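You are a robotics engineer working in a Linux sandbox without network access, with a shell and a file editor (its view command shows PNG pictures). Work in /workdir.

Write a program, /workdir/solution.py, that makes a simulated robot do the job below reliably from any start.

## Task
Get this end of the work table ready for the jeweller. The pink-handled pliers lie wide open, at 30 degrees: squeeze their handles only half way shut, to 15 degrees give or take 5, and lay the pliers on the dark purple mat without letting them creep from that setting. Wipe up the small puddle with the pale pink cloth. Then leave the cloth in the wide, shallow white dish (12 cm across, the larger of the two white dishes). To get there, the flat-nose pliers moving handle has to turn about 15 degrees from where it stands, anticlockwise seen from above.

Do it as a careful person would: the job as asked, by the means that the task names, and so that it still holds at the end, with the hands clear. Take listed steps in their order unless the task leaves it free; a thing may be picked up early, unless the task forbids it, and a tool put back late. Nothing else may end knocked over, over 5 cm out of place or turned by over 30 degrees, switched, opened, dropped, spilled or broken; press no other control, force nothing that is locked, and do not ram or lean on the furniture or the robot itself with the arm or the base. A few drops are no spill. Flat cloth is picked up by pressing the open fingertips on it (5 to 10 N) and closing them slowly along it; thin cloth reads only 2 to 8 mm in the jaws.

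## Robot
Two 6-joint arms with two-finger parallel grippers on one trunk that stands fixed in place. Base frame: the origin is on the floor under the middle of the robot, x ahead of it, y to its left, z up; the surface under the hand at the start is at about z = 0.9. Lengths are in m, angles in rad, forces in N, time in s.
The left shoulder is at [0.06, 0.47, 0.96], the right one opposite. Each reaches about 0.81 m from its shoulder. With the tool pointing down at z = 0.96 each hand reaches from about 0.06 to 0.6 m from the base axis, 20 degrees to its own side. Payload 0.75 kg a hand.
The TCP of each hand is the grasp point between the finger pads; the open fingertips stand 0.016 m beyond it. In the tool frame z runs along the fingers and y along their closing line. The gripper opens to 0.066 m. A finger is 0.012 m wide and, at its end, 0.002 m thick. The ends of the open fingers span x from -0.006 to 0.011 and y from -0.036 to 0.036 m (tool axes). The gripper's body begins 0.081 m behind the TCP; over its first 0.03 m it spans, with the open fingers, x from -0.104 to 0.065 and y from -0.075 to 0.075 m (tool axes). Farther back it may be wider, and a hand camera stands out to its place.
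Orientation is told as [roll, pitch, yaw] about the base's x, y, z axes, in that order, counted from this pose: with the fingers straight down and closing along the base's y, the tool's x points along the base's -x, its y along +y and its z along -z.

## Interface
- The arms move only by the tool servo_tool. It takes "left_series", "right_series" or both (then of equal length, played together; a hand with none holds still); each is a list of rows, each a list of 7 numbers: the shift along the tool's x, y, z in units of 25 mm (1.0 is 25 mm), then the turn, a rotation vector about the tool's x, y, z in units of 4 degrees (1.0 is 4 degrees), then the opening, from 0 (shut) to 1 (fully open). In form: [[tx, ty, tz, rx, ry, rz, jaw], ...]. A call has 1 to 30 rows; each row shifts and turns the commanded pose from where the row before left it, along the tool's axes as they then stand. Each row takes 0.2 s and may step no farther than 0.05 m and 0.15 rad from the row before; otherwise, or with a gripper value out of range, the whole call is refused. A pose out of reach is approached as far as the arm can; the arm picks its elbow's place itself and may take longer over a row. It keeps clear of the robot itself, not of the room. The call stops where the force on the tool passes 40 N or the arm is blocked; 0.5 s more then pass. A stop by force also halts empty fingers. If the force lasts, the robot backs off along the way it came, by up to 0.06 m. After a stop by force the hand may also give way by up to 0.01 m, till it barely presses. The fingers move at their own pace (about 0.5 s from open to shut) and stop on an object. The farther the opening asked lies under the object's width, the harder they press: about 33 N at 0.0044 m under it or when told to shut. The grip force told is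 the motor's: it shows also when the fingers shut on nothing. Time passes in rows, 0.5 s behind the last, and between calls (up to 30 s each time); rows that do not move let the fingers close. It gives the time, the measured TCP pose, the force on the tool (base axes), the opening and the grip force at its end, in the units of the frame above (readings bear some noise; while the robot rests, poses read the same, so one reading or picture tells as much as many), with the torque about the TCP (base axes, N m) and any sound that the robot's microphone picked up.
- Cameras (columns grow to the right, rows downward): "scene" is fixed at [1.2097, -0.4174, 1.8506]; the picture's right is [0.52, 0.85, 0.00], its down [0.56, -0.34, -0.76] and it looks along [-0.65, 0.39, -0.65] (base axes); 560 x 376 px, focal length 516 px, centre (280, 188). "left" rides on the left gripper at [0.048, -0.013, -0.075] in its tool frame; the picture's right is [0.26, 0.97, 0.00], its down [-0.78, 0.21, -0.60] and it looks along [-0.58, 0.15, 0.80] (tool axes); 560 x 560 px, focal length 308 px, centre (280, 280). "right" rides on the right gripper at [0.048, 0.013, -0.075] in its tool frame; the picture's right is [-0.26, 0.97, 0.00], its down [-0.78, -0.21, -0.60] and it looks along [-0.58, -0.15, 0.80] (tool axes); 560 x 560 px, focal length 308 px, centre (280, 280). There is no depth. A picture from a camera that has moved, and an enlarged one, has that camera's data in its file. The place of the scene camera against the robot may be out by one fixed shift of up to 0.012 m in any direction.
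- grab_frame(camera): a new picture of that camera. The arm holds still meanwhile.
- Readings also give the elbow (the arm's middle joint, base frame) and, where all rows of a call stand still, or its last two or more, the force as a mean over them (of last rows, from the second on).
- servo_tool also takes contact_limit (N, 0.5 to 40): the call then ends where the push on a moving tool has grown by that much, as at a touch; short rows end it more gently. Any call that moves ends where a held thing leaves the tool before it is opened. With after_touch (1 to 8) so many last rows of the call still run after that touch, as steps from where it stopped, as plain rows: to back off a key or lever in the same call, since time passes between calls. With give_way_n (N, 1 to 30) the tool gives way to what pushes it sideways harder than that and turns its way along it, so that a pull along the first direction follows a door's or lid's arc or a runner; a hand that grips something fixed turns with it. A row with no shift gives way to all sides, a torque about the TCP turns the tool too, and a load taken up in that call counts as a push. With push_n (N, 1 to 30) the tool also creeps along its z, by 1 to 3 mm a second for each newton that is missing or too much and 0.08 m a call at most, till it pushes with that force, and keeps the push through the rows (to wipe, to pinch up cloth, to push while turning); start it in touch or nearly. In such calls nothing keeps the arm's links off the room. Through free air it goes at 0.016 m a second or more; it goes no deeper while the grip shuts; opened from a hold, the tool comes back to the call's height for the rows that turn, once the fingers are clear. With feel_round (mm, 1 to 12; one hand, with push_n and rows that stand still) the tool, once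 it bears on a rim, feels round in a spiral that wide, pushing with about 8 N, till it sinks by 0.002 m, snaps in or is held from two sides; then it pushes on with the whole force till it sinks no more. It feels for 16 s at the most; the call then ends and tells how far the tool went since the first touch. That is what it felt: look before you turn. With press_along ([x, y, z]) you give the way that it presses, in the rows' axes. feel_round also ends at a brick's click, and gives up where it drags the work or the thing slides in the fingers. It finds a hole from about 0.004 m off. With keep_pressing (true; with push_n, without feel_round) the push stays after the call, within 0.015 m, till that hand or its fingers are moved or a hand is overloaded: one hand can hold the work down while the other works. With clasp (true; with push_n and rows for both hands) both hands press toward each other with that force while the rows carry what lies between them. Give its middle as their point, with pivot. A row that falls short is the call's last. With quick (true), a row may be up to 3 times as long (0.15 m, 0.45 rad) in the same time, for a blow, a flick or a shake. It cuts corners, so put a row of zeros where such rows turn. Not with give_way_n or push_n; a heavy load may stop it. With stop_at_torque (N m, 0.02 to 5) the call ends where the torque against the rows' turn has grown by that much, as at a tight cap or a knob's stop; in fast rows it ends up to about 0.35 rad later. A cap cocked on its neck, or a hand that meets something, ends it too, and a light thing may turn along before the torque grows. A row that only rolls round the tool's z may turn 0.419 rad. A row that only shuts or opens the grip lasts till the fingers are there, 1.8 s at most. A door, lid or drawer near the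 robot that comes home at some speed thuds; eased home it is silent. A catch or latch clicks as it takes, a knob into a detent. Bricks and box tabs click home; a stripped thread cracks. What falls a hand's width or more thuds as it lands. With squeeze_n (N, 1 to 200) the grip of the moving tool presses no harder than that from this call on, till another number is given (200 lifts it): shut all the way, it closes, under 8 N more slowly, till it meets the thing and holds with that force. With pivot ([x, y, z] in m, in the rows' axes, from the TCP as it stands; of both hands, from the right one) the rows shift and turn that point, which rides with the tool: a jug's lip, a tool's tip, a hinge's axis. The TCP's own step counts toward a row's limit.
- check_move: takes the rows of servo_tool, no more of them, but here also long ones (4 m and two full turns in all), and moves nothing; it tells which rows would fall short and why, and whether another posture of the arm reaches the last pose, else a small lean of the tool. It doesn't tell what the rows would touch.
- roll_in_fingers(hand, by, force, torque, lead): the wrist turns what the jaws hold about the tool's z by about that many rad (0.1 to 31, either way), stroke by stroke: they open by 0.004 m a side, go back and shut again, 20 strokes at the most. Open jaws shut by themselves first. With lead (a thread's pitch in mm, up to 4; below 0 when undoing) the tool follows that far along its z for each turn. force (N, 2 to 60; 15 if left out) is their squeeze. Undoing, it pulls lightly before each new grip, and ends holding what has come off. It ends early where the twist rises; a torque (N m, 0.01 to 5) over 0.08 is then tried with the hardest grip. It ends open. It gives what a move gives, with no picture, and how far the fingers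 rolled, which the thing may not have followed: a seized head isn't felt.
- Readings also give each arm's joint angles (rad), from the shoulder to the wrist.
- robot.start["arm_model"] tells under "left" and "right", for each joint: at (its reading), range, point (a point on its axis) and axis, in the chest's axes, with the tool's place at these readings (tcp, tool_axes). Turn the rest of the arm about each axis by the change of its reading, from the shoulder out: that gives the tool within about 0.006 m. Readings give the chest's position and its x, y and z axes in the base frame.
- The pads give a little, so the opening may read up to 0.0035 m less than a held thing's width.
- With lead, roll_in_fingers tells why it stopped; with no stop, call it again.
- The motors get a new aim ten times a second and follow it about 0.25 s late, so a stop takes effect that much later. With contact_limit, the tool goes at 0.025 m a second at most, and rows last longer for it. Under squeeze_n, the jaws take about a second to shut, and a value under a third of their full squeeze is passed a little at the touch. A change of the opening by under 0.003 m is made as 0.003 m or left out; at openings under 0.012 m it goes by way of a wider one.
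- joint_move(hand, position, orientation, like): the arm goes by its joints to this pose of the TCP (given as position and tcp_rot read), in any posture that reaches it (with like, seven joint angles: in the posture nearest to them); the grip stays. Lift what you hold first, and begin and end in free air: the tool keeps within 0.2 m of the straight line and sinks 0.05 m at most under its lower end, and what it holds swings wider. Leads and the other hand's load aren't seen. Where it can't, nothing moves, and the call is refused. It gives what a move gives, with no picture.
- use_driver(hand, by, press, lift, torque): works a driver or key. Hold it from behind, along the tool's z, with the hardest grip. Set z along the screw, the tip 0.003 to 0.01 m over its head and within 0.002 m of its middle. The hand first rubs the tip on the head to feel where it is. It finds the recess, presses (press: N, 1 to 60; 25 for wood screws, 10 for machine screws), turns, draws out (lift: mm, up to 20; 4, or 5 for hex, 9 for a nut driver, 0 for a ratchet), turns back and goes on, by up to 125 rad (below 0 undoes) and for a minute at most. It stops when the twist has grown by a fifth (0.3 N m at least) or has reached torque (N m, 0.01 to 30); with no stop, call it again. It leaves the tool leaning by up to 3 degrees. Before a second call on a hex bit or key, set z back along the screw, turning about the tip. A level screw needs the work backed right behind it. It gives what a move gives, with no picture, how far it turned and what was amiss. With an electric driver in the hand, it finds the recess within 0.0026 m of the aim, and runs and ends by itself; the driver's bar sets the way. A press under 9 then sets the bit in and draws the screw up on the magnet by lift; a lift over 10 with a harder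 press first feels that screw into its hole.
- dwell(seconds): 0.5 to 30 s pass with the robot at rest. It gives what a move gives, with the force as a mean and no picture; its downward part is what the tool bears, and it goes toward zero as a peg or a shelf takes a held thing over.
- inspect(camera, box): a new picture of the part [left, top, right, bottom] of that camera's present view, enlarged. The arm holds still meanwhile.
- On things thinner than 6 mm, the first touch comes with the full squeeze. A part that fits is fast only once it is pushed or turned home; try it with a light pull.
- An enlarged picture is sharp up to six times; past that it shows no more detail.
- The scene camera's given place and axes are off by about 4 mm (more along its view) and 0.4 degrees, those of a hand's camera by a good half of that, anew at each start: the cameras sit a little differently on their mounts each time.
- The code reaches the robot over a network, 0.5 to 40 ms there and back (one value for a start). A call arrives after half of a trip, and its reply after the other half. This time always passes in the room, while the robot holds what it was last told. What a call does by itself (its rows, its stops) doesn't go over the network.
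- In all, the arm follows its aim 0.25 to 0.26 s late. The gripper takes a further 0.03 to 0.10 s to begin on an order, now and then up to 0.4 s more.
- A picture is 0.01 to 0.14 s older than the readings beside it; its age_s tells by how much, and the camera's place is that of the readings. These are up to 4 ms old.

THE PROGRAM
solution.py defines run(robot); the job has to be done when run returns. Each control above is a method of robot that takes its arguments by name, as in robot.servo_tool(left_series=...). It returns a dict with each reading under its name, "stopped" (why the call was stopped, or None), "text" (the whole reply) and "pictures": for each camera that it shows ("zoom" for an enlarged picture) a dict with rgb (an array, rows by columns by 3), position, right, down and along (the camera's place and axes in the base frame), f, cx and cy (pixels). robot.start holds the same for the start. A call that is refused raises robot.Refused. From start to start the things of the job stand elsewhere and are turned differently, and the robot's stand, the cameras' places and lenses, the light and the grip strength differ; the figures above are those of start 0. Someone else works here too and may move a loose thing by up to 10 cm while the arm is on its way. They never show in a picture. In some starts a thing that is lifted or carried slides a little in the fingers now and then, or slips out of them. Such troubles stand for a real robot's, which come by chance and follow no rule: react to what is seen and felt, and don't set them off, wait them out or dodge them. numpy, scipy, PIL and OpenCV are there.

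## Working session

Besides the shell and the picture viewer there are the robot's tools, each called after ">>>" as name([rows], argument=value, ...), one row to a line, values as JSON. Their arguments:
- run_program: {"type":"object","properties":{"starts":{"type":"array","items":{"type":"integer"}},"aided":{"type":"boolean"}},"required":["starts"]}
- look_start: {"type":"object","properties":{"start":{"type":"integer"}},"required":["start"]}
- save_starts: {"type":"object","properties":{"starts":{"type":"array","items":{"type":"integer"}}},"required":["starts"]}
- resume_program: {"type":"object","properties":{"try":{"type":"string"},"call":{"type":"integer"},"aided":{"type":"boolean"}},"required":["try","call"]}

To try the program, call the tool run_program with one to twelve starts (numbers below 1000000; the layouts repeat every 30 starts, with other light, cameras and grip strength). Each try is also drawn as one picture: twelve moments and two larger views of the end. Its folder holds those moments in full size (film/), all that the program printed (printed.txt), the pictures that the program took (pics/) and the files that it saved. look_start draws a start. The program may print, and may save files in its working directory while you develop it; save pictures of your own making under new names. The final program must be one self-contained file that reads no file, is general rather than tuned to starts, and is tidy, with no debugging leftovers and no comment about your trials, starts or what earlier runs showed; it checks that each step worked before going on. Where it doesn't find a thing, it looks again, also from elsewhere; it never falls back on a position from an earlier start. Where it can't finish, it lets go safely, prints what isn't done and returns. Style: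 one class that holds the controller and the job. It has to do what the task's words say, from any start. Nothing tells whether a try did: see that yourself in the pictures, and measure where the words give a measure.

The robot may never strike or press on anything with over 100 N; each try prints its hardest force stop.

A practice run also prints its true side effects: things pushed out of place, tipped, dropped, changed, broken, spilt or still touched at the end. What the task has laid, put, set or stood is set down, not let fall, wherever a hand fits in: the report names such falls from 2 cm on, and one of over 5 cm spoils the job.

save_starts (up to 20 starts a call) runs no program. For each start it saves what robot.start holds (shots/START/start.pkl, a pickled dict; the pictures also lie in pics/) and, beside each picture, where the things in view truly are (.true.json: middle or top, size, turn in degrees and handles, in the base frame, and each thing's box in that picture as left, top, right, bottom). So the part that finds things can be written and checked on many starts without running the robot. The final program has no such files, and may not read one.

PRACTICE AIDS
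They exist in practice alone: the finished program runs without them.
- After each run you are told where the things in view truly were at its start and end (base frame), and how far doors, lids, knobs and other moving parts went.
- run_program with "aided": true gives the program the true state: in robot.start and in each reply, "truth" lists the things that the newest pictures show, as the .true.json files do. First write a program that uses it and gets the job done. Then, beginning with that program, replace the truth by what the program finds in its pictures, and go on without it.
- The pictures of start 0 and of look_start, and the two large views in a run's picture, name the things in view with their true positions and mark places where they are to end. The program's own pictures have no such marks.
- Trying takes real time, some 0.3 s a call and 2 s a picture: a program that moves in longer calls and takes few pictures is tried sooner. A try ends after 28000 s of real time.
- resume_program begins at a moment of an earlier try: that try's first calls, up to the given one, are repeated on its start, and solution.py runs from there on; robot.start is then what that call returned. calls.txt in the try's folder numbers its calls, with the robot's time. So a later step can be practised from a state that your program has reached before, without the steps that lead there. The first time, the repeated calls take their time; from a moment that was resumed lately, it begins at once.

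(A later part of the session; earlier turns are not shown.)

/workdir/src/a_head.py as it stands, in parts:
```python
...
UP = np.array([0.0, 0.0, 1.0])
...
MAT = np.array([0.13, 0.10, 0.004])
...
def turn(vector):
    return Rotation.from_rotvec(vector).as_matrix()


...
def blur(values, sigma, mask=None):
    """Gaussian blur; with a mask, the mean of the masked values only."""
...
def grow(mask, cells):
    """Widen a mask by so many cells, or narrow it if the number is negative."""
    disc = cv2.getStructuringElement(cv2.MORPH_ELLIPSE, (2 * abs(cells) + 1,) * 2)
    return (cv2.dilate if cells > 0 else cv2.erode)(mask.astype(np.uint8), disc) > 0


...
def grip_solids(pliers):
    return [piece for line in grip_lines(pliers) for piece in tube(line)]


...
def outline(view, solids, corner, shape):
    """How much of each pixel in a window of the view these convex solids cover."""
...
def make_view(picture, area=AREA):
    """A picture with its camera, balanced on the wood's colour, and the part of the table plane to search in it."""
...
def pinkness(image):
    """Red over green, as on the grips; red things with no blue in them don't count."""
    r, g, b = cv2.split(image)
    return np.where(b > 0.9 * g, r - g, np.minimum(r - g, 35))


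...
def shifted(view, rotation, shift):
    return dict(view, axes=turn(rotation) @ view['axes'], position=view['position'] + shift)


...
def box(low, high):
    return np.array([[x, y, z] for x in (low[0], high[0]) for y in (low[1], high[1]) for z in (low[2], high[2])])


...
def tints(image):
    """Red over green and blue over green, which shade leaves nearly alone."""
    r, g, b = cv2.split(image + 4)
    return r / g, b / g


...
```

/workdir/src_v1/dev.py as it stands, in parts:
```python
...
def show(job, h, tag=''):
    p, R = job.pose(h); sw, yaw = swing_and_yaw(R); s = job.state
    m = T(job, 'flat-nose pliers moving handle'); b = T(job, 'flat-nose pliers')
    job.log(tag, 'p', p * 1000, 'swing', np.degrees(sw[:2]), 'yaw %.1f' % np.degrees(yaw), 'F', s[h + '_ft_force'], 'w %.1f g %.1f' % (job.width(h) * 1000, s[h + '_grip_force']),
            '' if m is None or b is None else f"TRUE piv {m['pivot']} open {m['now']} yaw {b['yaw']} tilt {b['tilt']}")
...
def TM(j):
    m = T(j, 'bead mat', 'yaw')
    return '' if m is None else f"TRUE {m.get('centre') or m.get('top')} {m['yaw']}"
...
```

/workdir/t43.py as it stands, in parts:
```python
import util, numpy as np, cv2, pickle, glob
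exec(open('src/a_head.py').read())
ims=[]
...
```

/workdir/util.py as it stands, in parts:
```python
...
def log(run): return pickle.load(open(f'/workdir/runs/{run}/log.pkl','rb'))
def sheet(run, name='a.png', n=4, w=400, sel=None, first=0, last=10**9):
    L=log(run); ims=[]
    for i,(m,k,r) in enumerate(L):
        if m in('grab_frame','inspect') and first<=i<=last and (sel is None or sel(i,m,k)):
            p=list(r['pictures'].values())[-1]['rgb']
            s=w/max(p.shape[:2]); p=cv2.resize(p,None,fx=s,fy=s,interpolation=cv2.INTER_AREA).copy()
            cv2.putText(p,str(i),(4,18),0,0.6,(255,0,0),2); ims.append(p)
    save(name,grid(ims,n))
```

View /workdir/v/a.png

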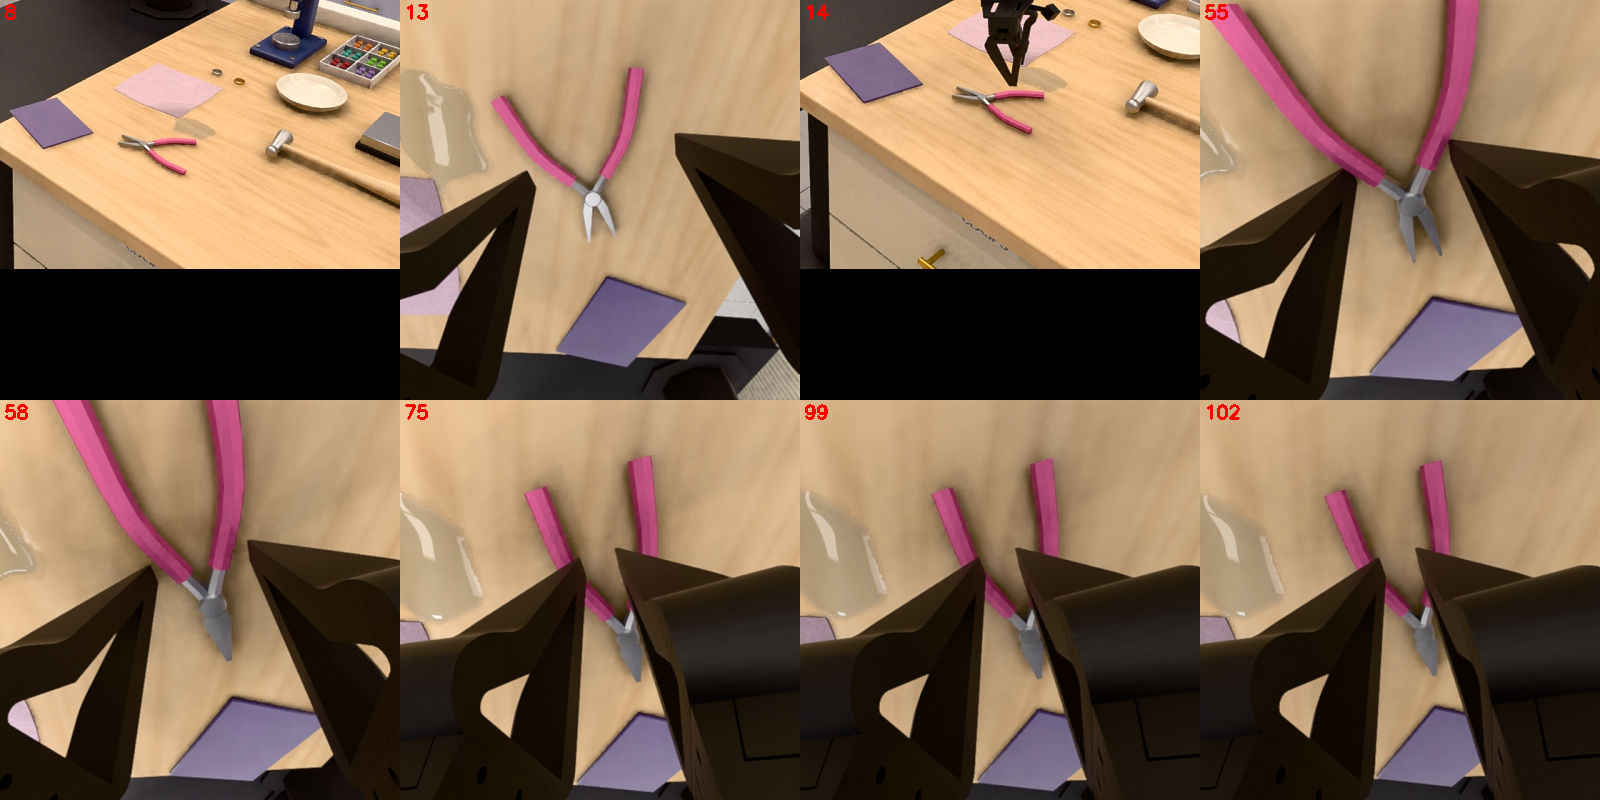

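```bash
cd /workdir && cat > t45.py <<'E'
# true camera error of a hand picture from the true pliers + mat
import util, numpy as np, cv2, pickle, sys, re
from scipy.optimize import least_squares
exec(open('src/a_head.py').read())
def true_error(L,i):
    p=L[i][2]['pictures']['right']; v=make_view(p)
    def T(n,key):
        for m,k,r in L[:i+1][::-1]:
            for o in r.get('truth',[]):
                if o['name']==n and key in o: return o
    h=T('flat-nose pliers moving handle','pivot'); b=T('flat-nose pliers','yaw'); m=T('bead mat','top')
    red,blue=tints(v['image']); seen=v['hidden']==0
    pink=np.clip((pinkness(v['image'])-50)/30,0,1); sure=(blue>1.22)&(blue>1.08*red)&(red>1); purple=np.clip((blue-1.03)/.3+.5,0,1)*grow(sure,3)
    cover=np.maximum(pink,purple)
    pl=np.r_[h['pivot'],np.radians(b['yaw']+180-h['now']/2),np.radians(h['now'])]
    sol=grip_solids(pl)+[np.array(m['top'])-[0,0,.002]+box(-MAT/2,MAT/2)@turn(np.radians(m['yaw'])*UP).T]
    s=np.zeros(6); sc=np.array([.1]*3+[.02]*3)
    for sig in (25,12,6,3,1.5):
        f=lambda s: np.r_[blur((outline(shifted(v,s[:3]*sc[:3],s[3:]*sc[3:]),sol,np.zeros(2),cover.shape)-cover)*seen,sig)[::3,::3].ravel(),0.2*s]
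        for _ in range(4):
            J=np.stack([(f(s+d)-f(s-d))/.06 for d in np.eye(6)*.03],1); s=s-np.clip(np.linalg.lstsq(J,f(s),rcond=None)[0],-.4,.4)
    o=outline(shifted(v,s[:3]*sc[:3],s[3:]*sc[3:]),sol,np.zeros(2),cover.shape)*seen
    return np.degrees(s[:3]*sc[:3]).round(1),(s[3:]*sc[3:]*1000).round(1),round(float(np.minimum(o,cover).sum()/np.maximum(o,cover*seen).sum()),2),int((purple*seen).sum())
for run in sys.argv[1:]:
    L=util.log(run); t=open(f'runs/{run}/dev.txt').read()
    m=re.search(r'#(\d+)\] look right (.*)',t)
    print(run,re.sub(' +',' ',m.group(2)),'| TRUE',*true_error(L,int(m.group(1))-2))
E
python3 t45.py 033_start72 032_start42 033_start79 033_start101 033_start44 033_start48 033_start51 033_start55 032_start21 2>&1 | cut -c1-200
python3 - <<'E'
import glob,re,numpy as np
d=[]
for f in sorted(glob.glob('/workdir/runs/0[23]*_start*/dev.txt')):
    if int(f.split('/')[-2][:3])<28: continue
    last=None
    for l in open(f):
        m=re.search(r'(squeezed|landed).*open ([-\d.]+) yaw',l)
        if m:
            o=float(m.group(2))
            if m.group(1)=='squeezed' and last is not None: d.append((round(last-o,1),f.split('/')[-2],last))
            last=o
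d.sort(reverse=True); print(len(d),d[:14])
E
```

```text
033_start72 0.42 False error [-6.2 -3.2 5.3] [10.7 1.7 -7.3] | TRUE [-8.8 -6.2  4.8] [-12.   22.8   0.6] 0.96 12387
032_start42 0.53 False error [-5. -2. 4.6] [13.3 -3.4 -2.6] | TRUE [-9.4 -5.9  5. ] [-11.7  25.4   1.5] 0.96 12015
033_start79 0.64 True error [ 1.1 -1.7 -3.8] [-6.3 37.4 0.2] | TRUE [ 0.5 -0.8 -3.5] [-2.1  3.6 -3.4] 0.97 28153
033_start101 0.62 True error [ 1.6 2.6 -1.9] [4.8 7.5 2.2] | TRUE [ 1.9  1.5 -2.2] [ 4.4 -4.5  5.3] 0.95 1735
033_start44 0.81 True error [ 0.2 -1.2 0.1] [ 3.5 1.8 -0.1] | TRUE [ 0.8 -0.2  0.6] [ 0.9  1.3 -0.2] 0.97 5189
033_start48 0.71 True error [ 0.1 -2.3 -5.1] [-6.1 -5.1 1.9] | TRUE [ 0.4 -1.7 -5.2] [-5.3  4.2  2.8] 0.97 15646
033_start51 0.83 True error [-2.5 -2.9 5.7] [-2.7 -0.1 -1.1] | TRUE [-1.9 -1.8  5.2] [-5.1  3.3 -1.5] 0.94 10447
033_start55 0.63 True error [ 1.6 1.8 -1.8] [ 10.5 -14.6 -0.4] | TRUE [ 1.9  2.6 -1.7] [ 5.3 -7.5 -4. ] 0.95 13910
032_start21 0.74 True error [-2.8 -3. 4.6] [ 0. 4. -1.5] | TRUE [-1.3 -1.6  4.9] [-2.2  1.  -1.2] 0.95 11400
649 [(20.0, '033_start72', 20.1), (6.7, '029_start25', 17.4), (6.6, '033_start55', 23.8), (6.4, '028_start19', 26.2), (6.3, '028_start17', 27.3), (6.2, '032_start33', 26.6), (5.7, '033_start79', 25.4), (5.6, '033_start51', 24.6), (5.6, '032_start41', 18.5), (5.4, '028_start22', 19.9), (5.1, '032_start36', 25.3), (5.1, '029_start27', 22.5), (4.7, '032_start36', 20.1), (4.4, '029_start29', 22.1)]
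```

```bash
cd /workdir && wc -l src/*.py && cat mk.sh && cat final.py && cat src/b_core.py
```

```text
  608 src/a_head.py
  411 src/b_core.py
  269 src/c_pliers.py
  184 src/d_cloth.py
   55 src/dev.py
   69 src/e_job.py
 1596 total
cd /workdir; cat src/a_head.py src/b_core.py src/c_pliers.py $( [ -f src/d_cloth.py ] && echo src/d_cloth.py ) $( [ -f src/e_job.py ] && echo src/e_job.py ) src/dev.py exp.py > solution.py; python3 -m py_compile solution.py
"""Build the final solution.py: the sources without their logging lines."""
import re
text=''.join(open(f'/workdir/src/{n}.py').read() for n in ('a_head','b_core','c_pliers','d_cloth','e_job'))
text=''.join(l for l in text.splitlines(True) if not re.match(r'\s*(self\.log\(|show\(self|self\.ckpt\()',l))
open('/workdir/solution.py','w').write(text)
compile(text,'solution.py','exec')
print(len(text.splitlines()),'lines; longest',max(map(len,text.splitlines())))


class Job:
    """The controller and the job."""

    def __init__(self, robot):
        self.robot = robot
        self.state = dict(robot.start)
        self.command = {hand: self.reading(hand) for hand in HANDS}
        self.jaw = {hand: min(OPENING, self.state[hand + '_gripper_width']) for hand in HANDS}
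        self.error = {hand: (np.eye(3), np.zeros(3)) for hand in HANDS}     # true pose against the reading
        self.located = set()
        self.mount = {}
        self.grips = 0
        self.area = AREA
        self.map = [make_view(robot.start['pictures']['scene'])]
        self.obstacles = np.zeros((0, 4))
        self.pliers = self.mat = self.cloth = self.puddle = self.dish = self.room = None
        self.shoulder, self.links = {}, {}
        for hand in HANDS:
            model = robot.start['arm_model'][hand]
            points = np.array([model['point'][1], model['point'][3], model['point'][5], model['tcp']])
            self.shoulder[hand] = np.array(self.state['chest position']) + points[0]
            self.links[hand] = np.linalg.norm(np.diff(points, axis=0), axis=1)
        self.rest = {hand: self.resting_pose(hand) for hand in HANDS}

    # ---- readings and motion

    def note(self, reply):
        self.state.update(reply)
        return reply

    def reading(self, hand):
        return (np.array(self.state[hand + '_position']),
                Rotation.from_euler('xyz', self.state[hand + '_tcp_rot']).as_matrix() @ DOWN)

    def width(self, hand):
        return self.state[hand + '_gripper_width']

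    def pose(self, hand):
        """Where the hand truly is, in the map's frame."""
        (position, axes), (rotation, shift) = self.reading(hand), self.error[hand]
        return position + shift, rotation @ axes

    def for_motors(self, hand, position, axes):
        rotation, shift = self.error[hand]
        return position - shift, rotation.T @ axes

    def outward(self, hand, position):
        return bearing(position - self.shoulder[hand])

    def between(self, hand, start, end, step):
        """Poses on a straight way whose turn stays within the wrist's range."""
        swings, yaws = [], []
        for position, axes in (start, end):
            swing, yaw = swing_and_yaw(axes)
            outward = self.outward(hand, position - self.links[hand][2] * axes[:, 2])
            swings.append(swing)
            yaws.append(outward + wrap(yaw - outward))
        angle = abs(yaws[1] - yaws[0]) + np.linalg.norm(swings[1] - swings[0])
        count = int(max(1, np.ceil(np.linalg.norm(end[0] - start[0]) / step), np.ceil(angle / min(0.14, 5 * step))))
        return [(start[0] + (end[0] - start[0]) * t,
                 turn(swings[0] + (swings[1] - swings[0]) * t) @ turn((yaws[0] + (yaws[1] - yaws[0]) * t) * UP) @ DOWN)
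                for t in np.arange(1, count + 1) / count]

    def play(self, hand, poses, jaws=None, **options):
        """Command these poses (as the motors count them), one row each or as few as a row's limits allow;
        gives why it stopped, if it did."""
        pending = list(zip(poses, [self.jaw[hand]] * len(poses) if jaws is None else jaws))
        while pending:
            rows = []
            while pending and len(rows) < 30:
                (position, axes), self.jaw[hand] = pending[0]
                last, last_axes = self.command[hand]
                shift, rotation = position - last, rotvec(last_axes.T @ axes)
                excess = max(np.linalg.norm(shift) / 0.048, np.linalg.norm(rotation) / 0.145)
                if excess > 1:
                    shift, rotation = shift / excess, rotation / excess
                else:
                    pending.pop(0)
                rows.append([*(last_axes.T @ shift / 0.025).tolist(), *(np.degrees(rotation) / 4).tolist(),
                             float(np.clip(self.jaw[hand] / OPENING, 0, 1))])
                self.command[hand] = last + shift, last_axes @ turn(rotation)
            stopped = self.note(self.robot.servo_tool(**{hand + '_series': rows}, **options))['stopped']
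            astray = np.linalg.norm(self.command[hand][0] - self.reading(hand)[0]) > 0.03
            if stopped or astray or 'push_n' in options:
                self.command[hand] = self.reading(hand)
            if stopped:
                return stopped
        return None

    def go(self, hand, position, axes, step=0.03, **options):
        return self.play(hand, self.between(hand, self.command[hand], self.for_motors(hand, position, axes), step),
                         **options)

    def nudge(self, hand, shift, rotation=np.eye(3), step=0.02, **options):
        """Move the command by so much, whatever the arm's lag."""
        position, axes = self.command[hand]
        return self.play(hand, self.between(hand, (position, axes), (position + shift, rotation @ axes), step),
                         **options)

    def settle(self, hand, position, axes, within=0.0015):
        """Work off what the soft joints leave of a move."""
        for _ in range(4):
            now, now_axes = self.pose(hand)
            shift, rotation = position - now, rotvec(axes @ now_axes.T)
            if np.linalg.norm(shift * [1, 1, 0.25]) < within and np.linalg.norm(rotation) < 10 * within:
                return
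            self.nudge(hand, shift * [0.9, 0.9, 0.7], turn(0.8 * rotation))

    def sink(self, hand, position, axes):
        """Come down to a pose in short steps, each of which also works off the drift that the joints' friction brings."""
        for _ in range(14):
            now, now_axes = self.pose(hand)
            shift = position - now
            blocked = self.command[hand][0][2] < self.reading(hand)[0][2] - 0.012
            self.log('   sink', shift * 1000, round((self.command[hand][0][2] - self.reading(hand)[0][2]) * 1000, 1))
            if shift[2] > -0.002 or blocked:
                return
            drop = 0.001 if np.linalg.norm(shift[:2]) > 0.004 else min(0.004, -shift[2])
            self.nudge(hand, at_height(0.9 * shift, -drop), turn(0.8 * rotvec(axes @ now_axes.T)))

    def set_jaw(self, hand, opening, rows=1, **options):
        jaws = list(np.linspace(self.jaw[hand], opening, rows + 1)[1:])
        return self.play(hand, [self.command[hand]] * rows, jaws, **options)

    def ease_jaw(self, hand, opening):
        """Move the fingers in the shortest steps they can make, so that they push a light thing but don't kick it."""
        steps = max(1, int(abs(opening - self.jaw[hand]) / JAW_STEP))
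        jaws = list(np.repeat(np.linspace(self.jaw[hand], opening, steps + 1)[1:], 3))
        return self.play(hand, [self.command[hand]] * len(jaws), jaws)

    def glide(self, hand, position, axes):
        """Go to a pose at the same height and lean in short stretches, making up after each for the joints' sag."""
        start, goal = self.reading(hand), self.for_motors(hand, position, axes)
        way = self.between(hand, start, goal, 0.011)
        turns = np.unwrap([swing_and_yaw(a)[1] for _, a in [start] + way])
        poses = [(p, self.error[hand][0].T @ turn((t - turns[-1]) * UP) @ axes) for (p, _), t in zip(way, turns[1:])]
        for first in range(0, len(poses), 4):
            lag = self.command[hand][0][2] - self.reading(hand)[0][2]
            stopped = self.play(hand, [(p + np.clip(lag, 0.008, 0.025) * UP, a) for p, a in poses[first:first + 4]])
            show(self, hand, 'glide')
            if stopped:
                return stopped
        return None

    def pushing(self, hand, force):
        """The options of a move during which the hand bears straight down with this force."""
        return {'push_n': force, 'press_along': (self.command[hand][1].T @ -UP).tolist()}

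    def slide(self, hand, points, force, step=0.008):
        """Draw the fingertips over the table through these points, bearing down on it."""
        position, axes = self.pose(hand)
        way = np.vstack([position + TIP * axes[:, 2], *points]) * [1, 1, 0]
        shifts = [p - way[0] for a, b in zip(way, way[1:])
                  for p in np.linspace(a, b, 2 + int(np.linalg.norm(b - a) / step))[1:]]
        for part in np.array_split(np.diff([np.zeros(3)] + shifts, axis=0), len(shifts) // 30 + 1):
            position, axes = self.command[hand]
            if self.play(hand, [(position + shift, axes) for shift in np.cumsum(part, 0)], **self.pushing(hand, force)):
                return False
        return True

    # ---- planning

    def arm_balls(self, hand, position, axes):
        """Balls that hold the arm at a pose (as the motors count it), its stretch, and the wrist's bend and twist."""
        upper, fore, tool = self.links[hand]
        shoulder, wrist = self.shoulder[hand], position - tool * axes[:, 2]
        stretch = np.linalg.norm(wrist - shoulder)
        along = (wrist - shoulder) / stretch
        foot = (upper ** 2 - fore ** 2 + stretch ** 2) / (2 * stretch)
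        elbow = shoulder + foot * along + np.sqrt(max(upper ** 2 - foot ** 2, 0)) * unit(UP - along * along[2])
        forearm = unit(wrist - elbow)
        hinge = np.cross(forearm, axes[:, 2])
        links = np.vstack([np.linspace(shoulder, elbow, 5), np.linspace(elbow, wrist, 8)])
        balls = np.vstack([np.c_[links, np.full(len(links), 0.045)],
                           np.c_[position + HAND_BALLS[:, :3] @ axes.T, HAND_BALLS[:, 3]]])
        return balls, stretch, np.arccos(np.clip(forearm @ axes[:, 2], -1, 1)), np.arctan2(hinge @ axes[:, 0], hinge @ axes[:, 1])

    def clearance(self, hand, balls):
        """The gap between an arm and the tall things on the table."""
        if not len(self.obstacles):
            return 1.0
        gaps = np.linalg.norm(balls[:, None, :3] + self.error[hand][1] - self.obstacles[:, :3], axis=2)
        return float((gaps - balls[:, 3:] - self.obstacles[:, 3]).min())

    def strain(self, hand, position, axes):
        """How awkward a true pose is for an arm; infinite where it can't or mustn't go."""
        position, axes = self.for_motors(hand, position, axes)
        balls, stretch, bend, twist = self.arm_balls(hand, position, axes)
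        gap = self.clearance(hand, balls)
        yaw = wrap(swing_and_yaw(axes)[1] - self.outward(hand, balls[12, :3]))
        if (not 0.2 < stretch <= STRETCH or not 0.35 < bend < 2.1 or max(abs(twist), abs(yaw)) > 2.95 or gap < 0.02
                or (balls[13:, 2] - balls[13:, 3]).min() < TABLE + 0.012):
            return np.inf
        return 12 * max(0.0, stretch - 0.565) + 12 * max(0.0, 0.06 - gap) + max(0.0, abs(twist) - 2.8)

    def within_reach(self, hand, position, axes):
        """The position, drawn toward the shoulder as far as the arm's length asks."""
        inward = -heading(self.outward(hand, position))
        for _ in range(60):
            if self.arm_balls(hand, *self.for_motors(hand, position, axes))[1] <= STRETCH - 0.003:
                break
            position = position + 0.003 * inward
        return position

    def stance(self, hand, points, grip=TIP * UP, most=40, yaw=None):
        """The cost and the tool axes with which a point of the tool gets to all these points most easily."""
        outward = self.outward(hand, np.mean(points, 0))
        best = np.inf, None
        for lean in np.radians(np.arange(0, most + 1, 4)):
            for side in np.radians([0, 15, -15, 30, -30, 45, -45, 65, -65]):
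                for twist in ([0] if yaw is None else [0, 0.25, -0.25]):
                    cost = lean + 0.1 * abs(side) + abs(twist)
                    axes = aim(outward + side if yaw is None else yaw + twist, lean, outward + side)
                    for point in points:
                        if cost < best[0]:
                            cost += self.strain(hand, point - axes @ grip, axes) / len(points)
                    if cost < best[0]:
                        best = cost, axes
        return best

    def tucked(self, hand, outward, height=0.2):
        return at_height(self.shoulder[hand] + 0.22 * heading(outward), TABLE + height), aim(outward)

    def waypoints(self, hand, ends):
        """Poses in free air from which a way between these two ends may be made up."""
        poses = []
        for position, axes in ends:
            outward = self.outward(hand, position - self.links[hand][2] * axes[:, 2])
            height = max(position[2], TABLE + 0.1)
            poses += [(self.within_reach(hand, at_height(position + 0.06 * heading(outward + side), height), axes), axes)
                      for side in np.radians([90, -90, 135, -135, 180])]
            poses += [(at_height(self.shoulder[hand] + reach * heading(outward + side), TABLE + 0.18), aim(outward + side))
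                      for reach in (0.22, 0.34, 0.46) for side in (0, -0.25, 0.25)]
        return poses

    def travel(self, hand, position, axes, step=0.035):
        """Go to a pose over the table, with the other arm out of the way."""
        self.park(other(hand))
        return self.route(hand, position, axes, step)

    def route(self, hand, position, axes, step=0.035):
        """Go to a pose in free air by a short way that passes no tall thing; a load stays over the table if it can."""
        def gap(pose):
            return self.clearance(hand, self.arm_balls(hand, *pose)[0])

        def length(a, b):
            astray = not self.holds_nothing(hand) and b[0][0] < self.area[0] + 0.07
            return np.linalg.norm(b[0] - a[0]) + 0.1 * np.linalg.norm(rotvec(b[1] @ a[1].T)) + 0.03 + 0.5 * astray

        ends = [self.command[hand], self.for_motors(hand, position, axes)]
        for wanted in (0.04, 0.025, 0.012):
            allowed = min(wanted, gap(ends[0]) - 0.003, gap(ends[1]) - 0.003)
            queue, stops, reached = [(0.0, 0.0, [0, 1])], ends[:], set()
            while queue:
                _, gone, way = heapq.heappop(queue)
                if way[-1] in reached:
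                    continue
                if all(gap(pose) >= allowed for pose in self.between(hand, stops[way[-2]], stops[way[-1]], 0.02)):
                    if way[-1] == 1:
                        self.log('travel', hand, way, wanted, round(allowed, 3))
                        return self.play(hand, [pose for a, b in zip(way, way[1:])
                                                for pose in self.between(hand, stops[a], stops[b], step)])
                    reached.add(way[-1])
                elif len(stops) == 2:
                    stops += [pose for pose in self.waypoints(hand, ends) if gap(pose) > allowed]
                    way = [0]
                else:
                    continue
                for index in range(1, len(stops)):
                    farther = gone + length(stops[way[-1]], stops[index])
                    heapq.heappush(queue, (farther + length(stops[index], ends[1]) * (index > 1), farther, way + [index]))
        raise RuntimeError(f'there is no clear way for the {hand} hand')

    def holds_nothing(self, hand):
        return self.jaw[hand] > 0 or self.width(hand) < 0.0008

    def resting_pose(self, hand):
        """The drawn-in pose in which an arm hides least of the table from the scene camera."""
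        camera = self.map[0]['position']
        rays = unit(plane_grid((0.3, 0.7, -0.35, 0.45), 0.04, TABLE).reshape(-1, 3) - camera)
        options = []
        for away in np.radians([10, 25, 40, 55, -5]):
            pose = self.tucked(hand, away * np.sign(self.shoulder[hand][1]))
            balls = self.arm_balls(hand, *pose)[0]
            gaps = np.linalg.norm(np.cross(balls[:, None, :3] - camera, rays), axis=2)
            options.append(((gaps < balls[:, 3:] + 0.01).any(0).sum(), pose))
        return min(options, key=lambda option: option[0])[1]

    def park(self, hand):
        position, axes = self.rest[hand]
        if np.linalg.norm(self.command[hand][0] - position) > 0.03:
            self.rise(hand, 0.08)
            if not len(self.obstacles):
                self.play(hand, self.between(hand, self.command[hand],
                                             self.tucked(hand, self.outward(hand, self.command[hand][0])), 0.035))
            rotation, shift = self.error[hand]
            self.route(hand, position + shift, rotation @ axes)

    def rise(self, hand, height):
        """Draw the hand up till its TCP is about so high over the table."""
        position, axes = self.pose(hand)
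        if position[2] < TABLE + height - 0.01:
            goal = at_height(position, TABLE + height + 0.01)
            self.go(hand, self.within_reach(hand, goal, axes), axes, step=0.015)

    def touch_down(self, hand, surface, force=3.0):
        """Let the hand sink till it bears on a surface at this height; tells whether it got there."""
        for _ in range(5):
            position, axes = self.pose(hand)
            gap = position[2] + TIP * axes[2, 2] - surface
            self.play(hand, [self.command[hand]] * int(np.clip(3 + gap / 0.0013, 4, 30)), **self.pushing(hand, force))
            sunk = position[2] - self.pose(hand)[0][2]
            self.log('touch: gap', round(gap * 1000, 1), 'sunk', round(sunk * 1000, 1), self.state[hand + '_ft_force'])
            if sunk < 0.0008 and gap < 0.02 or gap - sunk < -0.018:
                break
        return -0.018 < gap - sunk < 0.006

    # ---- pictures

    def scene_view(self, point=None, reach=0.1):
        """A new picture from the scene camera, enlarged round a point if one is given."""
        if point is None:
            return make_view(self.note(self.robot.grab_frame(camera='scene'))['pictures']['scene'], self.area)
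        whole = self.map[0]
        corners = project(whole, [point + [a * reach, b * reach, 0] for a in (-1, 1) for b in (-1, 1)])[0]
        size = np.array(whole['image'].shape[1::-1])
        low = np.clip(corners.min(0), 0, size - 40)
        high = np.clip(corners.max(0), low + 40, size)
        reply = self.note(self.robot.inspect(camera='scene', box=[int(v) for v in (*low, *high)]))
        return make_view(reply['pictures']['zoom'], self.area)

    def hand_view(self, hand):
        """A new picture from a hand's camera, posed by the readings and the known errors."""
        view = make_view(self.note(self.robot.grab_frame(camera=hand))['pictures'][hand], self.area)
        position, axes = self.reading(hand)
        view.update(position=axes.T @ (view['position'] - position), axes=axes.T @ view['axes'])
        if hand not in self.mount and self.width(hand) > 0.04:
            shift = mount_error(view, self.width(hand))
            if shift is not None:
                self.mount[hand] = shift
        position, axes = self.pose(hand)
        return dict(view, position=position + axes @ (view['position'] + self.mount.get(hand, 0.0)),
                    axes=axes @ view['axes'])

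    def correct(self, hand, view, better):
        """Take the better pose of a hand's camera as a measure of that hand's error."""
        position, axes = self.pose(hand)
        rotation = better['axes'] @ view['axes'].T
        read_position, read_axes = self.reading(hand)
        self.error[hand] = (turn(rotvec(rotation @ axes @ read_axes.T)),
                            better['position'] + rotation @ (position - view['position']) - read_position)

    def look(self, hand):
        """A hand's picture, matched to the map where that gives a sure and plausible match."""
        view = self.hand_view(hand)
        height = view['position'][2] - TABLE
        ahead = onto_plane(view, view['centre'] * [1, 0.7], TABLE)
        self.map[2:] = self.map[2:][-2:] + [self.scene_view(at_height(ahead, TABLE), min(0.04 + height, 0.25))]
        better, likeness = match_to_map(view, self.map, 0.024 if hand in self.located else 0.056,
                                        self.cloth is not None and self.cloth['height'] > 0.02)
        before = self.error[hand]
        self.correct(hand, view, better)
        rotation, shift = self.error[hand]
        sure = likeness > 0.56 and np.linalg.norm(rotvec(rotation)) < 0.16 and (abs(shift) < [0.045, 0.045, 0.02]).all()
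        if hand in self.located and likeness < 0.7:
            sure = sure and np.linalg.norm(rotvec(rotation @ before[0].T)) < 0.08 and np.linalg.norm(shift - before[1]) < 0.018
        self.log('look', hand, round(likeness, 2), sure, 'error', np.degrees(rotvec(rotation)), shift * 1000)
        if not sure:
            self.error[hand] = before
            return view
        self.located.add(hand)
        return better

    def viewpoint(self, hand, point, distance, yaw=None):
        """A pose, at about this yaw if one is given, whose camera sees a point over and between the fingertips."""
        for farther in (0.0, 0.05, 0.12):
            sight = np.array([0.035 - 0.4 * (distance + farther), 0, distance + farther])
            axes = self.stance(hand, [point], sight, 48, yaw)[1]
            if axes is not None:
                return point - axes @ sight, axes
        raise RuntimeError(f'the {hand} hand cannot get a view of {np.round(point[:2], 2)}')

    def nearer_hand(self, point):
        return min(HANDS, key=lambda hand: np.linalg.norm(point[:3] - self.shoulder[hand]))

    def views(self, near):
        """Ever more pictures: from the scene camera, then with the arms out of its way, then from the hands."""
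        for moved in ((), HANDS):
            for hand in moved:
                self.park(hand)
            if near is not None:
                yield self.scene_view(at_height(near, TABLE), 0.17)
            yield self.scene_view()
        points = [[x, y, TABLE] for x in (0.4, 0.56) for y in (-0.28, -0.1, 0.08, 0.26)]
        for point in np.array(points if near is None else [at_height(near, TABLE)] + points):
            hand = self.nearer_hand(point)
            self.rise(hand, 0.08)
            self.set_jaw(hand, OPENING)
            self.travel(hand, *self.viewpoint(hand, point, 0.2))
            yield self.look(hand)

    def seek(self, name, finder, near=None):
        """Look for a thing, with both hands free, till the finder has it."""
        for view in self.views(near):
            found = finder(view)
            if found is not None:
                return found
        raise RuntimeError(f'the {name} cannot be found')
```

```bash
cd /workdir && cat src/c_pliers.py
```

```text
    # ---- the pliers

    def surface_under(self, pliers):
        return self.mat[2] if inside_mat(self.mat, pliers_middle(pliers)) > 0 else TABLE

    def see_pliers(self, hand, matched=True):
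        """Find the pliers in a hand's picture; their size in it also tells the hand's height."""
        view = self.look(hand) if matched else self.hand_view(hand)
        surface = self.surface_under(self.pliers)
        found = find_pliers(view, surface, np.r_[self.pliers[:2], surface + PLIERS_HALF_HEIGHT, self.pliers[3:]])
        if found is None or found['overlap'] < 0.85:
            anew = find_pliers(view, surface)
            if anew is not None and (found is None or anew['overlap'] > found['overlap']):
                found = anew
        self.log('   pliers', found and (found['pose'] * [1000, 1000, 1000, 57.3, 57.3], round(found['scale'], 3), round(found['overlap'], 2), round(found['shown'], 2)), TP(self))
        if found is None:
            return False
        self.pliers = found['pose']
        if found['shown'] > 0.5:
            pivot = self.pliers[:3]
            self.correct(hand, view, dict(view, position=pivot + (view['position'] - pivot) * found['scale']))
        return True

    def view_pliers(self, hand, yaw):
        """Bring a hand's camera over the pliers and look, following them if they have been moved."""
        self.rise(hand, 0.055)
        self.set_jaw(hand, OPENING)
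        for _ in range(3):
            middle = self.pliers[:3] + 0.04 * heading(self.pliers[3])
            if self.travel(hand, *self.viewpoint(hand, middle, 0.085, yaw)) or not self.see_pliers(hand):
                return False
            if np.linalg.norm(self.pliers[:3] + 0.04 * heading(self.pliers[3]) - middle) < 0.025:
                break
        return True

    def plan_setting(self, hand):
        """The pose that has the fingertips outside the two grips or, if these are shut too far, between them; or None."""
        along = self.pliers[3]
        spot = self.pliers[:3] + (0.026 if self.pliers[4] > HALF_SHUT else 0.06) * heading(along)
        options = []
        for skew in np.radians([0, 4, -4, 8, -8, 12, -12]):
            for pitch in np.radians(np.arange(-27, 28, 3)):
                for roll in np.radians([0, 3, -3]):
                    axes = turn(roll * heading(along)) @ aim(along + np.pi + skew, pitch, along + skew)
                    position = spot - axes @ PAD_EDGE
                    cost = self.strain(hand, position + 0.012 * UP, axes) + abs(pitch) + 2 * abs(skew) + 5 * abs(roll)
                    options.append((cost, position, axes))
        best = min(options, key=lambda option: option[0])
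        return None if best[0] == np.inf else best[1:]

    def plan_grip(self, hand):
        """The pose for a grip on one handle from which the pliers can be laid on the mat, or None.
        The fingers close where that handle lies when the pliers are just half shut."""
        options = []
        for side in (1, -1):
            along = self.pliers[3] + side * (HALF_SHUT - self.pliers[4] / 2 + HOLD[2])
            spot = self.pliers[:3] + turn((along - side * HOLD[2]) * UP) @ (HOLD * [1, side, 0])
            for flip in (np.pi, 0.0):
                for pitch in np.radians(np.arange(-36, 37, 4)):
                    for roll in np.radians([0, 4, -4, 8, -8]):
                        axes = turn(roll * heading(along)) @ aim(along + flip, pitch, along)
                        position = spot - axes @ PAD
                        cost = self.strain(hand, position + 0.012 * UP, axes) + abs(pitch) + 3 * abs(roll)
                        options.append((cost + 0.3 * (flip == 0), position, axes))
        plans = [(cost + self.plan_laying(hand, position, axes)[0], position, axes)
                 for cost, position, axes in sorted(options, key=lambda option: option[0])[:30]]
        best = min(plans, key=lambda plan: plan[0])
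        return None if best[0] == np.inf else best[1:]

    def plan_laying(self, hand, position, axes):
        """For a hand that holds the pliers at this pose: the cost of laying them along the middle of the mat,
        and the poses of the hand and of the pliers then."""
        middle, plans = at_height(self.mat, self.mat[2] + PLIERS_HALF_HEIGHT), []
        for off in (0, 0.15, -0.15, 0.3, -0.3, 0.6, -0.6, 1.0, -1.0):
            for along in self.mat[3] + off + np.array([0, np.pi]):
                angle = wrap(along - self.pliers[3])
                rotation = turn(angle * UP)
                moved, moved_axes = middle + rotation @ (position - pliers_middle(self.pliers)), rotation @ axes
                swing = abs(wrap(swing_and_yaw(moved_axes)[1] - self.outward(hand, moved))
                            - wrap(swing_and_yaw(axes)[1] - self.outward(hand, position)))
                plans.append((2 * abs(off) + 0.08 * swing + self.strain(hand, moved + 0.02 * UP, moved_axes),
                              moved, moved_axes,
                              np.r_[middle + rotation @ (self.pliers[:3] - pliers_middle(self.pliers)), along, self.pliers[4]]))
        return min(plans, key=lambda plan: plan[0])

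    def close_in(self, hand, plan, opening):
        """Bring the fingertips down at the pliers, planning anew at each look; gives the last planned pose or None."""
        step = plan(hand)
        if step is None or not self.view_pliers(hand, swing_and_yaw(step[1])[1]):
            return None
        for height in (0.035, 0.035, 0.035, 0.018, 0.018, 0.018):
            step = plan(hand)
            if step is None:
                return None
            goal, axes = step[0] + height * UP, step[1]
            position, now = self.pose(hand)
            aside, askew = np.linalg.norm((position - goal)[:2]), np.linalg.norm(rotvec(axes @ now.T))
            if height > 0.02 and aside < 0.012 and askew < 0.1 and position[2] < goal[2] + 0.02:
                continue
            if height < 0.02 and self.jaw[hand] != opening:
                self.rise(hand, 0.05)
                self.set_jaw(hand, opening)
            if height < 0.02 and aside < 0.003 and askew < 0.05 and position[2] < goal[2] + 0.008:
                break
            if aside > 0.03 or askew > 0.3:
                self.rise(hand, 0.06)
                self.travel(hand, self.within_reach(hand, at_height(goal, TABLE + 0.07), axes), axes)
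            goal = self.within_reach(hand, goal, axes)
            self.go(hand, goal, axes, step=0.015)
            self.settle(hand, goal, axes, 0.0015 if height < 0.02 else 0.004)
            show(self, hand, 'close_in')
            if not self.see_pliers(hand, matched=False):
                return None
        step = plan(hand)
        if step is None or np.linalg.norm((self.pose(hand)[0] - step[0])[:2]) > 0.012:
            return None
        self.sink(hand, step[0] + 0.003 * UP, step[1])
        landed = self.touch_down(hand, self.surface_under(self.pliers))
        # Fingertips that bear on the table drag the soft arm aside as they close.
        self.nudge(hand, 0.005 * UP)
        show(self, hand, f'landed {landed}')
        return step if landed else None

    def squeeze_pliers(self, hand):
        """Squeeze the handles half shut, looking after each step. Once in touch the fingers take short bites,
        each with a run-up, as they cannot make a short step and a long one would kick the loose joint shut."""
        if self.close_in(hand, self.plan_setting, OPENING) is None:
            return
        height = self.reading(hand)[0][2]
        for _ in range(30):
            if not self.see_pliers(hand, matched=False) or self.pliers[4] < HALF_SHUT + np.radians(0.7):
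                break
            position, axes = self.pose(hand)
            along = (position + axes @ PAD_EDGE - self.pliers[:3]) @ heading(self.pliers[3])
            span, final = (span_across_grips(opening, along) for opening in (self.pliers[4], HALF_SHUT))
            risen = self.reading(hand)[0][2] - height
            if self.width(hand) < span - 0.012:
                break
            if risen > 0.002:
                self.nudge(hand, -risen * UP)
            elif self.jaw[hand] - JAW_STEP > span + 0.001:
                self.set_jaw(hand, self.jaw[hand] - JAW_STEP)
            else:
                goal = self.jaw[hand] - np.clip(0.6 * (span - final), 0.0006, 0.0015)
                self.set_jaw(hand, self.width(hand) + 0.004)
                self.set_jaw(hand, goal)
            show(self, hand, 'squeezed')
        self.ease_jaw(hand, OPENING)

    def spread_pliers(self, hand):
        """Open handles that have gone too far shut, from between them."""
        if self.close_in(hand, self.plan_setting, 0.016) is None:
            return
        for _ in range(18):
            if not self.see_pliers(hand, matched=False) or self.pliers[4] > HALF_SHUT - np.radians(1.5):
                break
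            self.set_jaw(hand, self.jaw[hand] + JAW_STEP)
            show(self, hand, 'spread')
        self.set_jaw(hand, max(0.016, self.width(hand) - 0.012))

    def draw_pliers_nearer(self, hand):
        """Slide pliers that lie too far off for a grip toward the arm, with the shut fingertips between the handles."""
        if not self.view_pliers(hand, None):
            return
        spot = self.pliers[:3] + 0.045 * heading(self.pliers[3])
        axes = self.stance(hand, [spot + 0.015 * UP], most=60)[1]
        if axes is None:
            raise RuntimeError('the pliers lie out of reach')
        hover, shift = spot + 0.025 * UP - TIP * axes[:, 2], -0.07 * heading(self.outward(hand, spot))
        self.travel(hand, hover, axes, step=0.02)
        self.settle(hand, hover, axes, 0.003)
        lying = self.pliers
        if not self.see_pliers(hand, matched=False) or np.linalg.norm(self.pliers[:3] - lying[:3]) > 0.012:
            return
        self.set_jaw(hand, 0.0)
        self.touch_down(hand, TABLE)
        show(self, hand, 'between')
        self.slide(hand, [spot + shift], 1.5, 0.005)
        self.pliers[:3] += 0.5 * shift
        show(self, hand, 'drawn')

    def see_mat(self, hand):
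        """Find the mat again from two sides, as a hand over it hides a part from each; tells whether it was seen."""
        seen = False
        for view in (self.scene_view(self.mat[:3], 0.19), self.hand_view(hand)):
            mat = find_mat(view, self.mat)
            self.log('   mat', None if mat is None else mat * [1000, 1000, 1000, 57.3], TM(self))
            if mat is not None:
                self.mat, seen = mat, True
        return seen

    def carry_pliers(self, hand):
        """Take the pliers by one handle, which leaves their joint unloaded, and set them down on the mat."""
        step = self.close_in(hand, self.plan_grip, 0.031)
        if step is None:
            return
        self.ease_jaw(hand, 0.0135)
        show(self, hand, 'eased')
        self.set_jaw(hand, 0.0)
        show(self, hand, 'gripped')
        # A grip that lies off its place has turned the handle with it; each new try is judged less strictly.
        position, axes = self.pose(hand)
        aside = abs((position + axes @ PAD - step[0] - step[1] @ PAD) @ axes[:, 1])
        self.grips += 1
        self.log('aside', round(aside * 1000, 1))
        if 0.006 < self.width(hand) < 0.018 and aside < 0.002 + 0.0008 * self.grips:
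            self.move_to_mat(hand)
        self.ease_jaw(hand, 0.031)
        show(self, hand, 'open')

    def move_to_mat(self, hand):
        """Lift the held pliers a little, bring them over the mat, wherever that lies by then, and lower them."""
        held, lying = self.pose(hand), self.pliers
        lost = self.go(hand, self.within_reach(hand, held[0] + 0.035 * UP, held[1]), held[1], step=0.008)
        for _ in range(6):
            short = held[0][2] + CARRY - self.pose(hand)[0][2]
            if not lost and short > 0.004:
                lost = self.nudge(hand, min(short, 0.01) * UP, step=0.005)
        show(self, hand, 'lifted')
        for _ in range(4):
            cost, goal, axes, laid = self.plan_laying(hand, *held)
            if lost or cost == np.inf or np.linalg.norm((goal - self.pose(hand)[0])[:2]) < 0.015:
                break
            lost = self.glide(hand, at_height(goal, held[0][2] + CARRY), axes) or self.holds_nothing(hand)
            lying = laid
            self.see_mat(hand)
        if not lost and not self.holds_nothing(hand):
            if cost < np.inf:
                self.settle(hand, goal + 0.02 * UP, axes, 0.003)
                lying = laid
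            self.touch_down(hand, self.surface_under(lying), 2.0)
            show(self, hand, 'set')
        self.pliers = lying

    def pliers_on_mat(self):
        ends = [line[-1] for line in grip_lines(self.pliers)] + [self.pliers[:3] - 0.04 * heading(self.pliers[3])]
        return inside_mat(self.mat, pliers_middle(self.pliers)) > 0.03 and inside_mat(self.mat, ends).min() > -0.022

    def tend_pliers(self):
        """Squeeze the pliers half shut and lay them on the mat, till a close look shows both."""
        self.mat = self.seek('mat', find_mat, self.mat)
        self.pliers = self.seek('pliers', find_pliers, self.pliers)['pose']
        hand, seen = self.nearer_hand(self.mat), False
        for _ in range(12):
            miss, placed = self.pliers[4] - HALF_SHUT, self.pliers_on_mat()
            self.log('TEND', seen, round(np.degrees(miss), 1), placed)
            if seen or not placed:
                if abs(miss) > LEEWAY:
                    action, plan = self.squeeze_pliers if miss > 0 else self.spread_pliers, self.plan_setting
                elif not placed:
                    action, plan = self.carry_pliers, self.plan_grip
                else:
                    return
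                (action if plan(hand) else self.draw_pliers_nearer)(hand)
            seen = self.view_pliers(hand, swing_and_yaw(self.pose(hand)[1])[1])
            if not seen:
                self.pliers = self.seek('pliers', find_pliers, self.pliers)['pose']
            if not seen or inside_mat(self.mat, pliers_middle(self.pliers)) > -0.03 and not self.see_mat(hand):
                self.mat, seen = self.seek('mat', find_mat, self.mat), False
        raise RuntimeError('the pliers could not be brought half shut onto the mat')

    def check_pliers(self):
        """Look at the pliers once more, and tend them again if they or the mat have been moved since."""
        self.mat = self.seek('mat', find_mat, self.mat)
        self.pliers = self.seek('pliers', lambda view: find_pliers(view, self.mat[2]), self.pliers)['pose']
        self.log('CHECK', self.pliers * [1000, 1000, 1000, 57.3, 57.3], self.pliers_on_mat(), TP(self))
        if not self.pliers_on_mat() or abs(self.pliers[4] - HALF_SHUT) > 1.3 * LEEWAY:
            self.tend_pliers()
```

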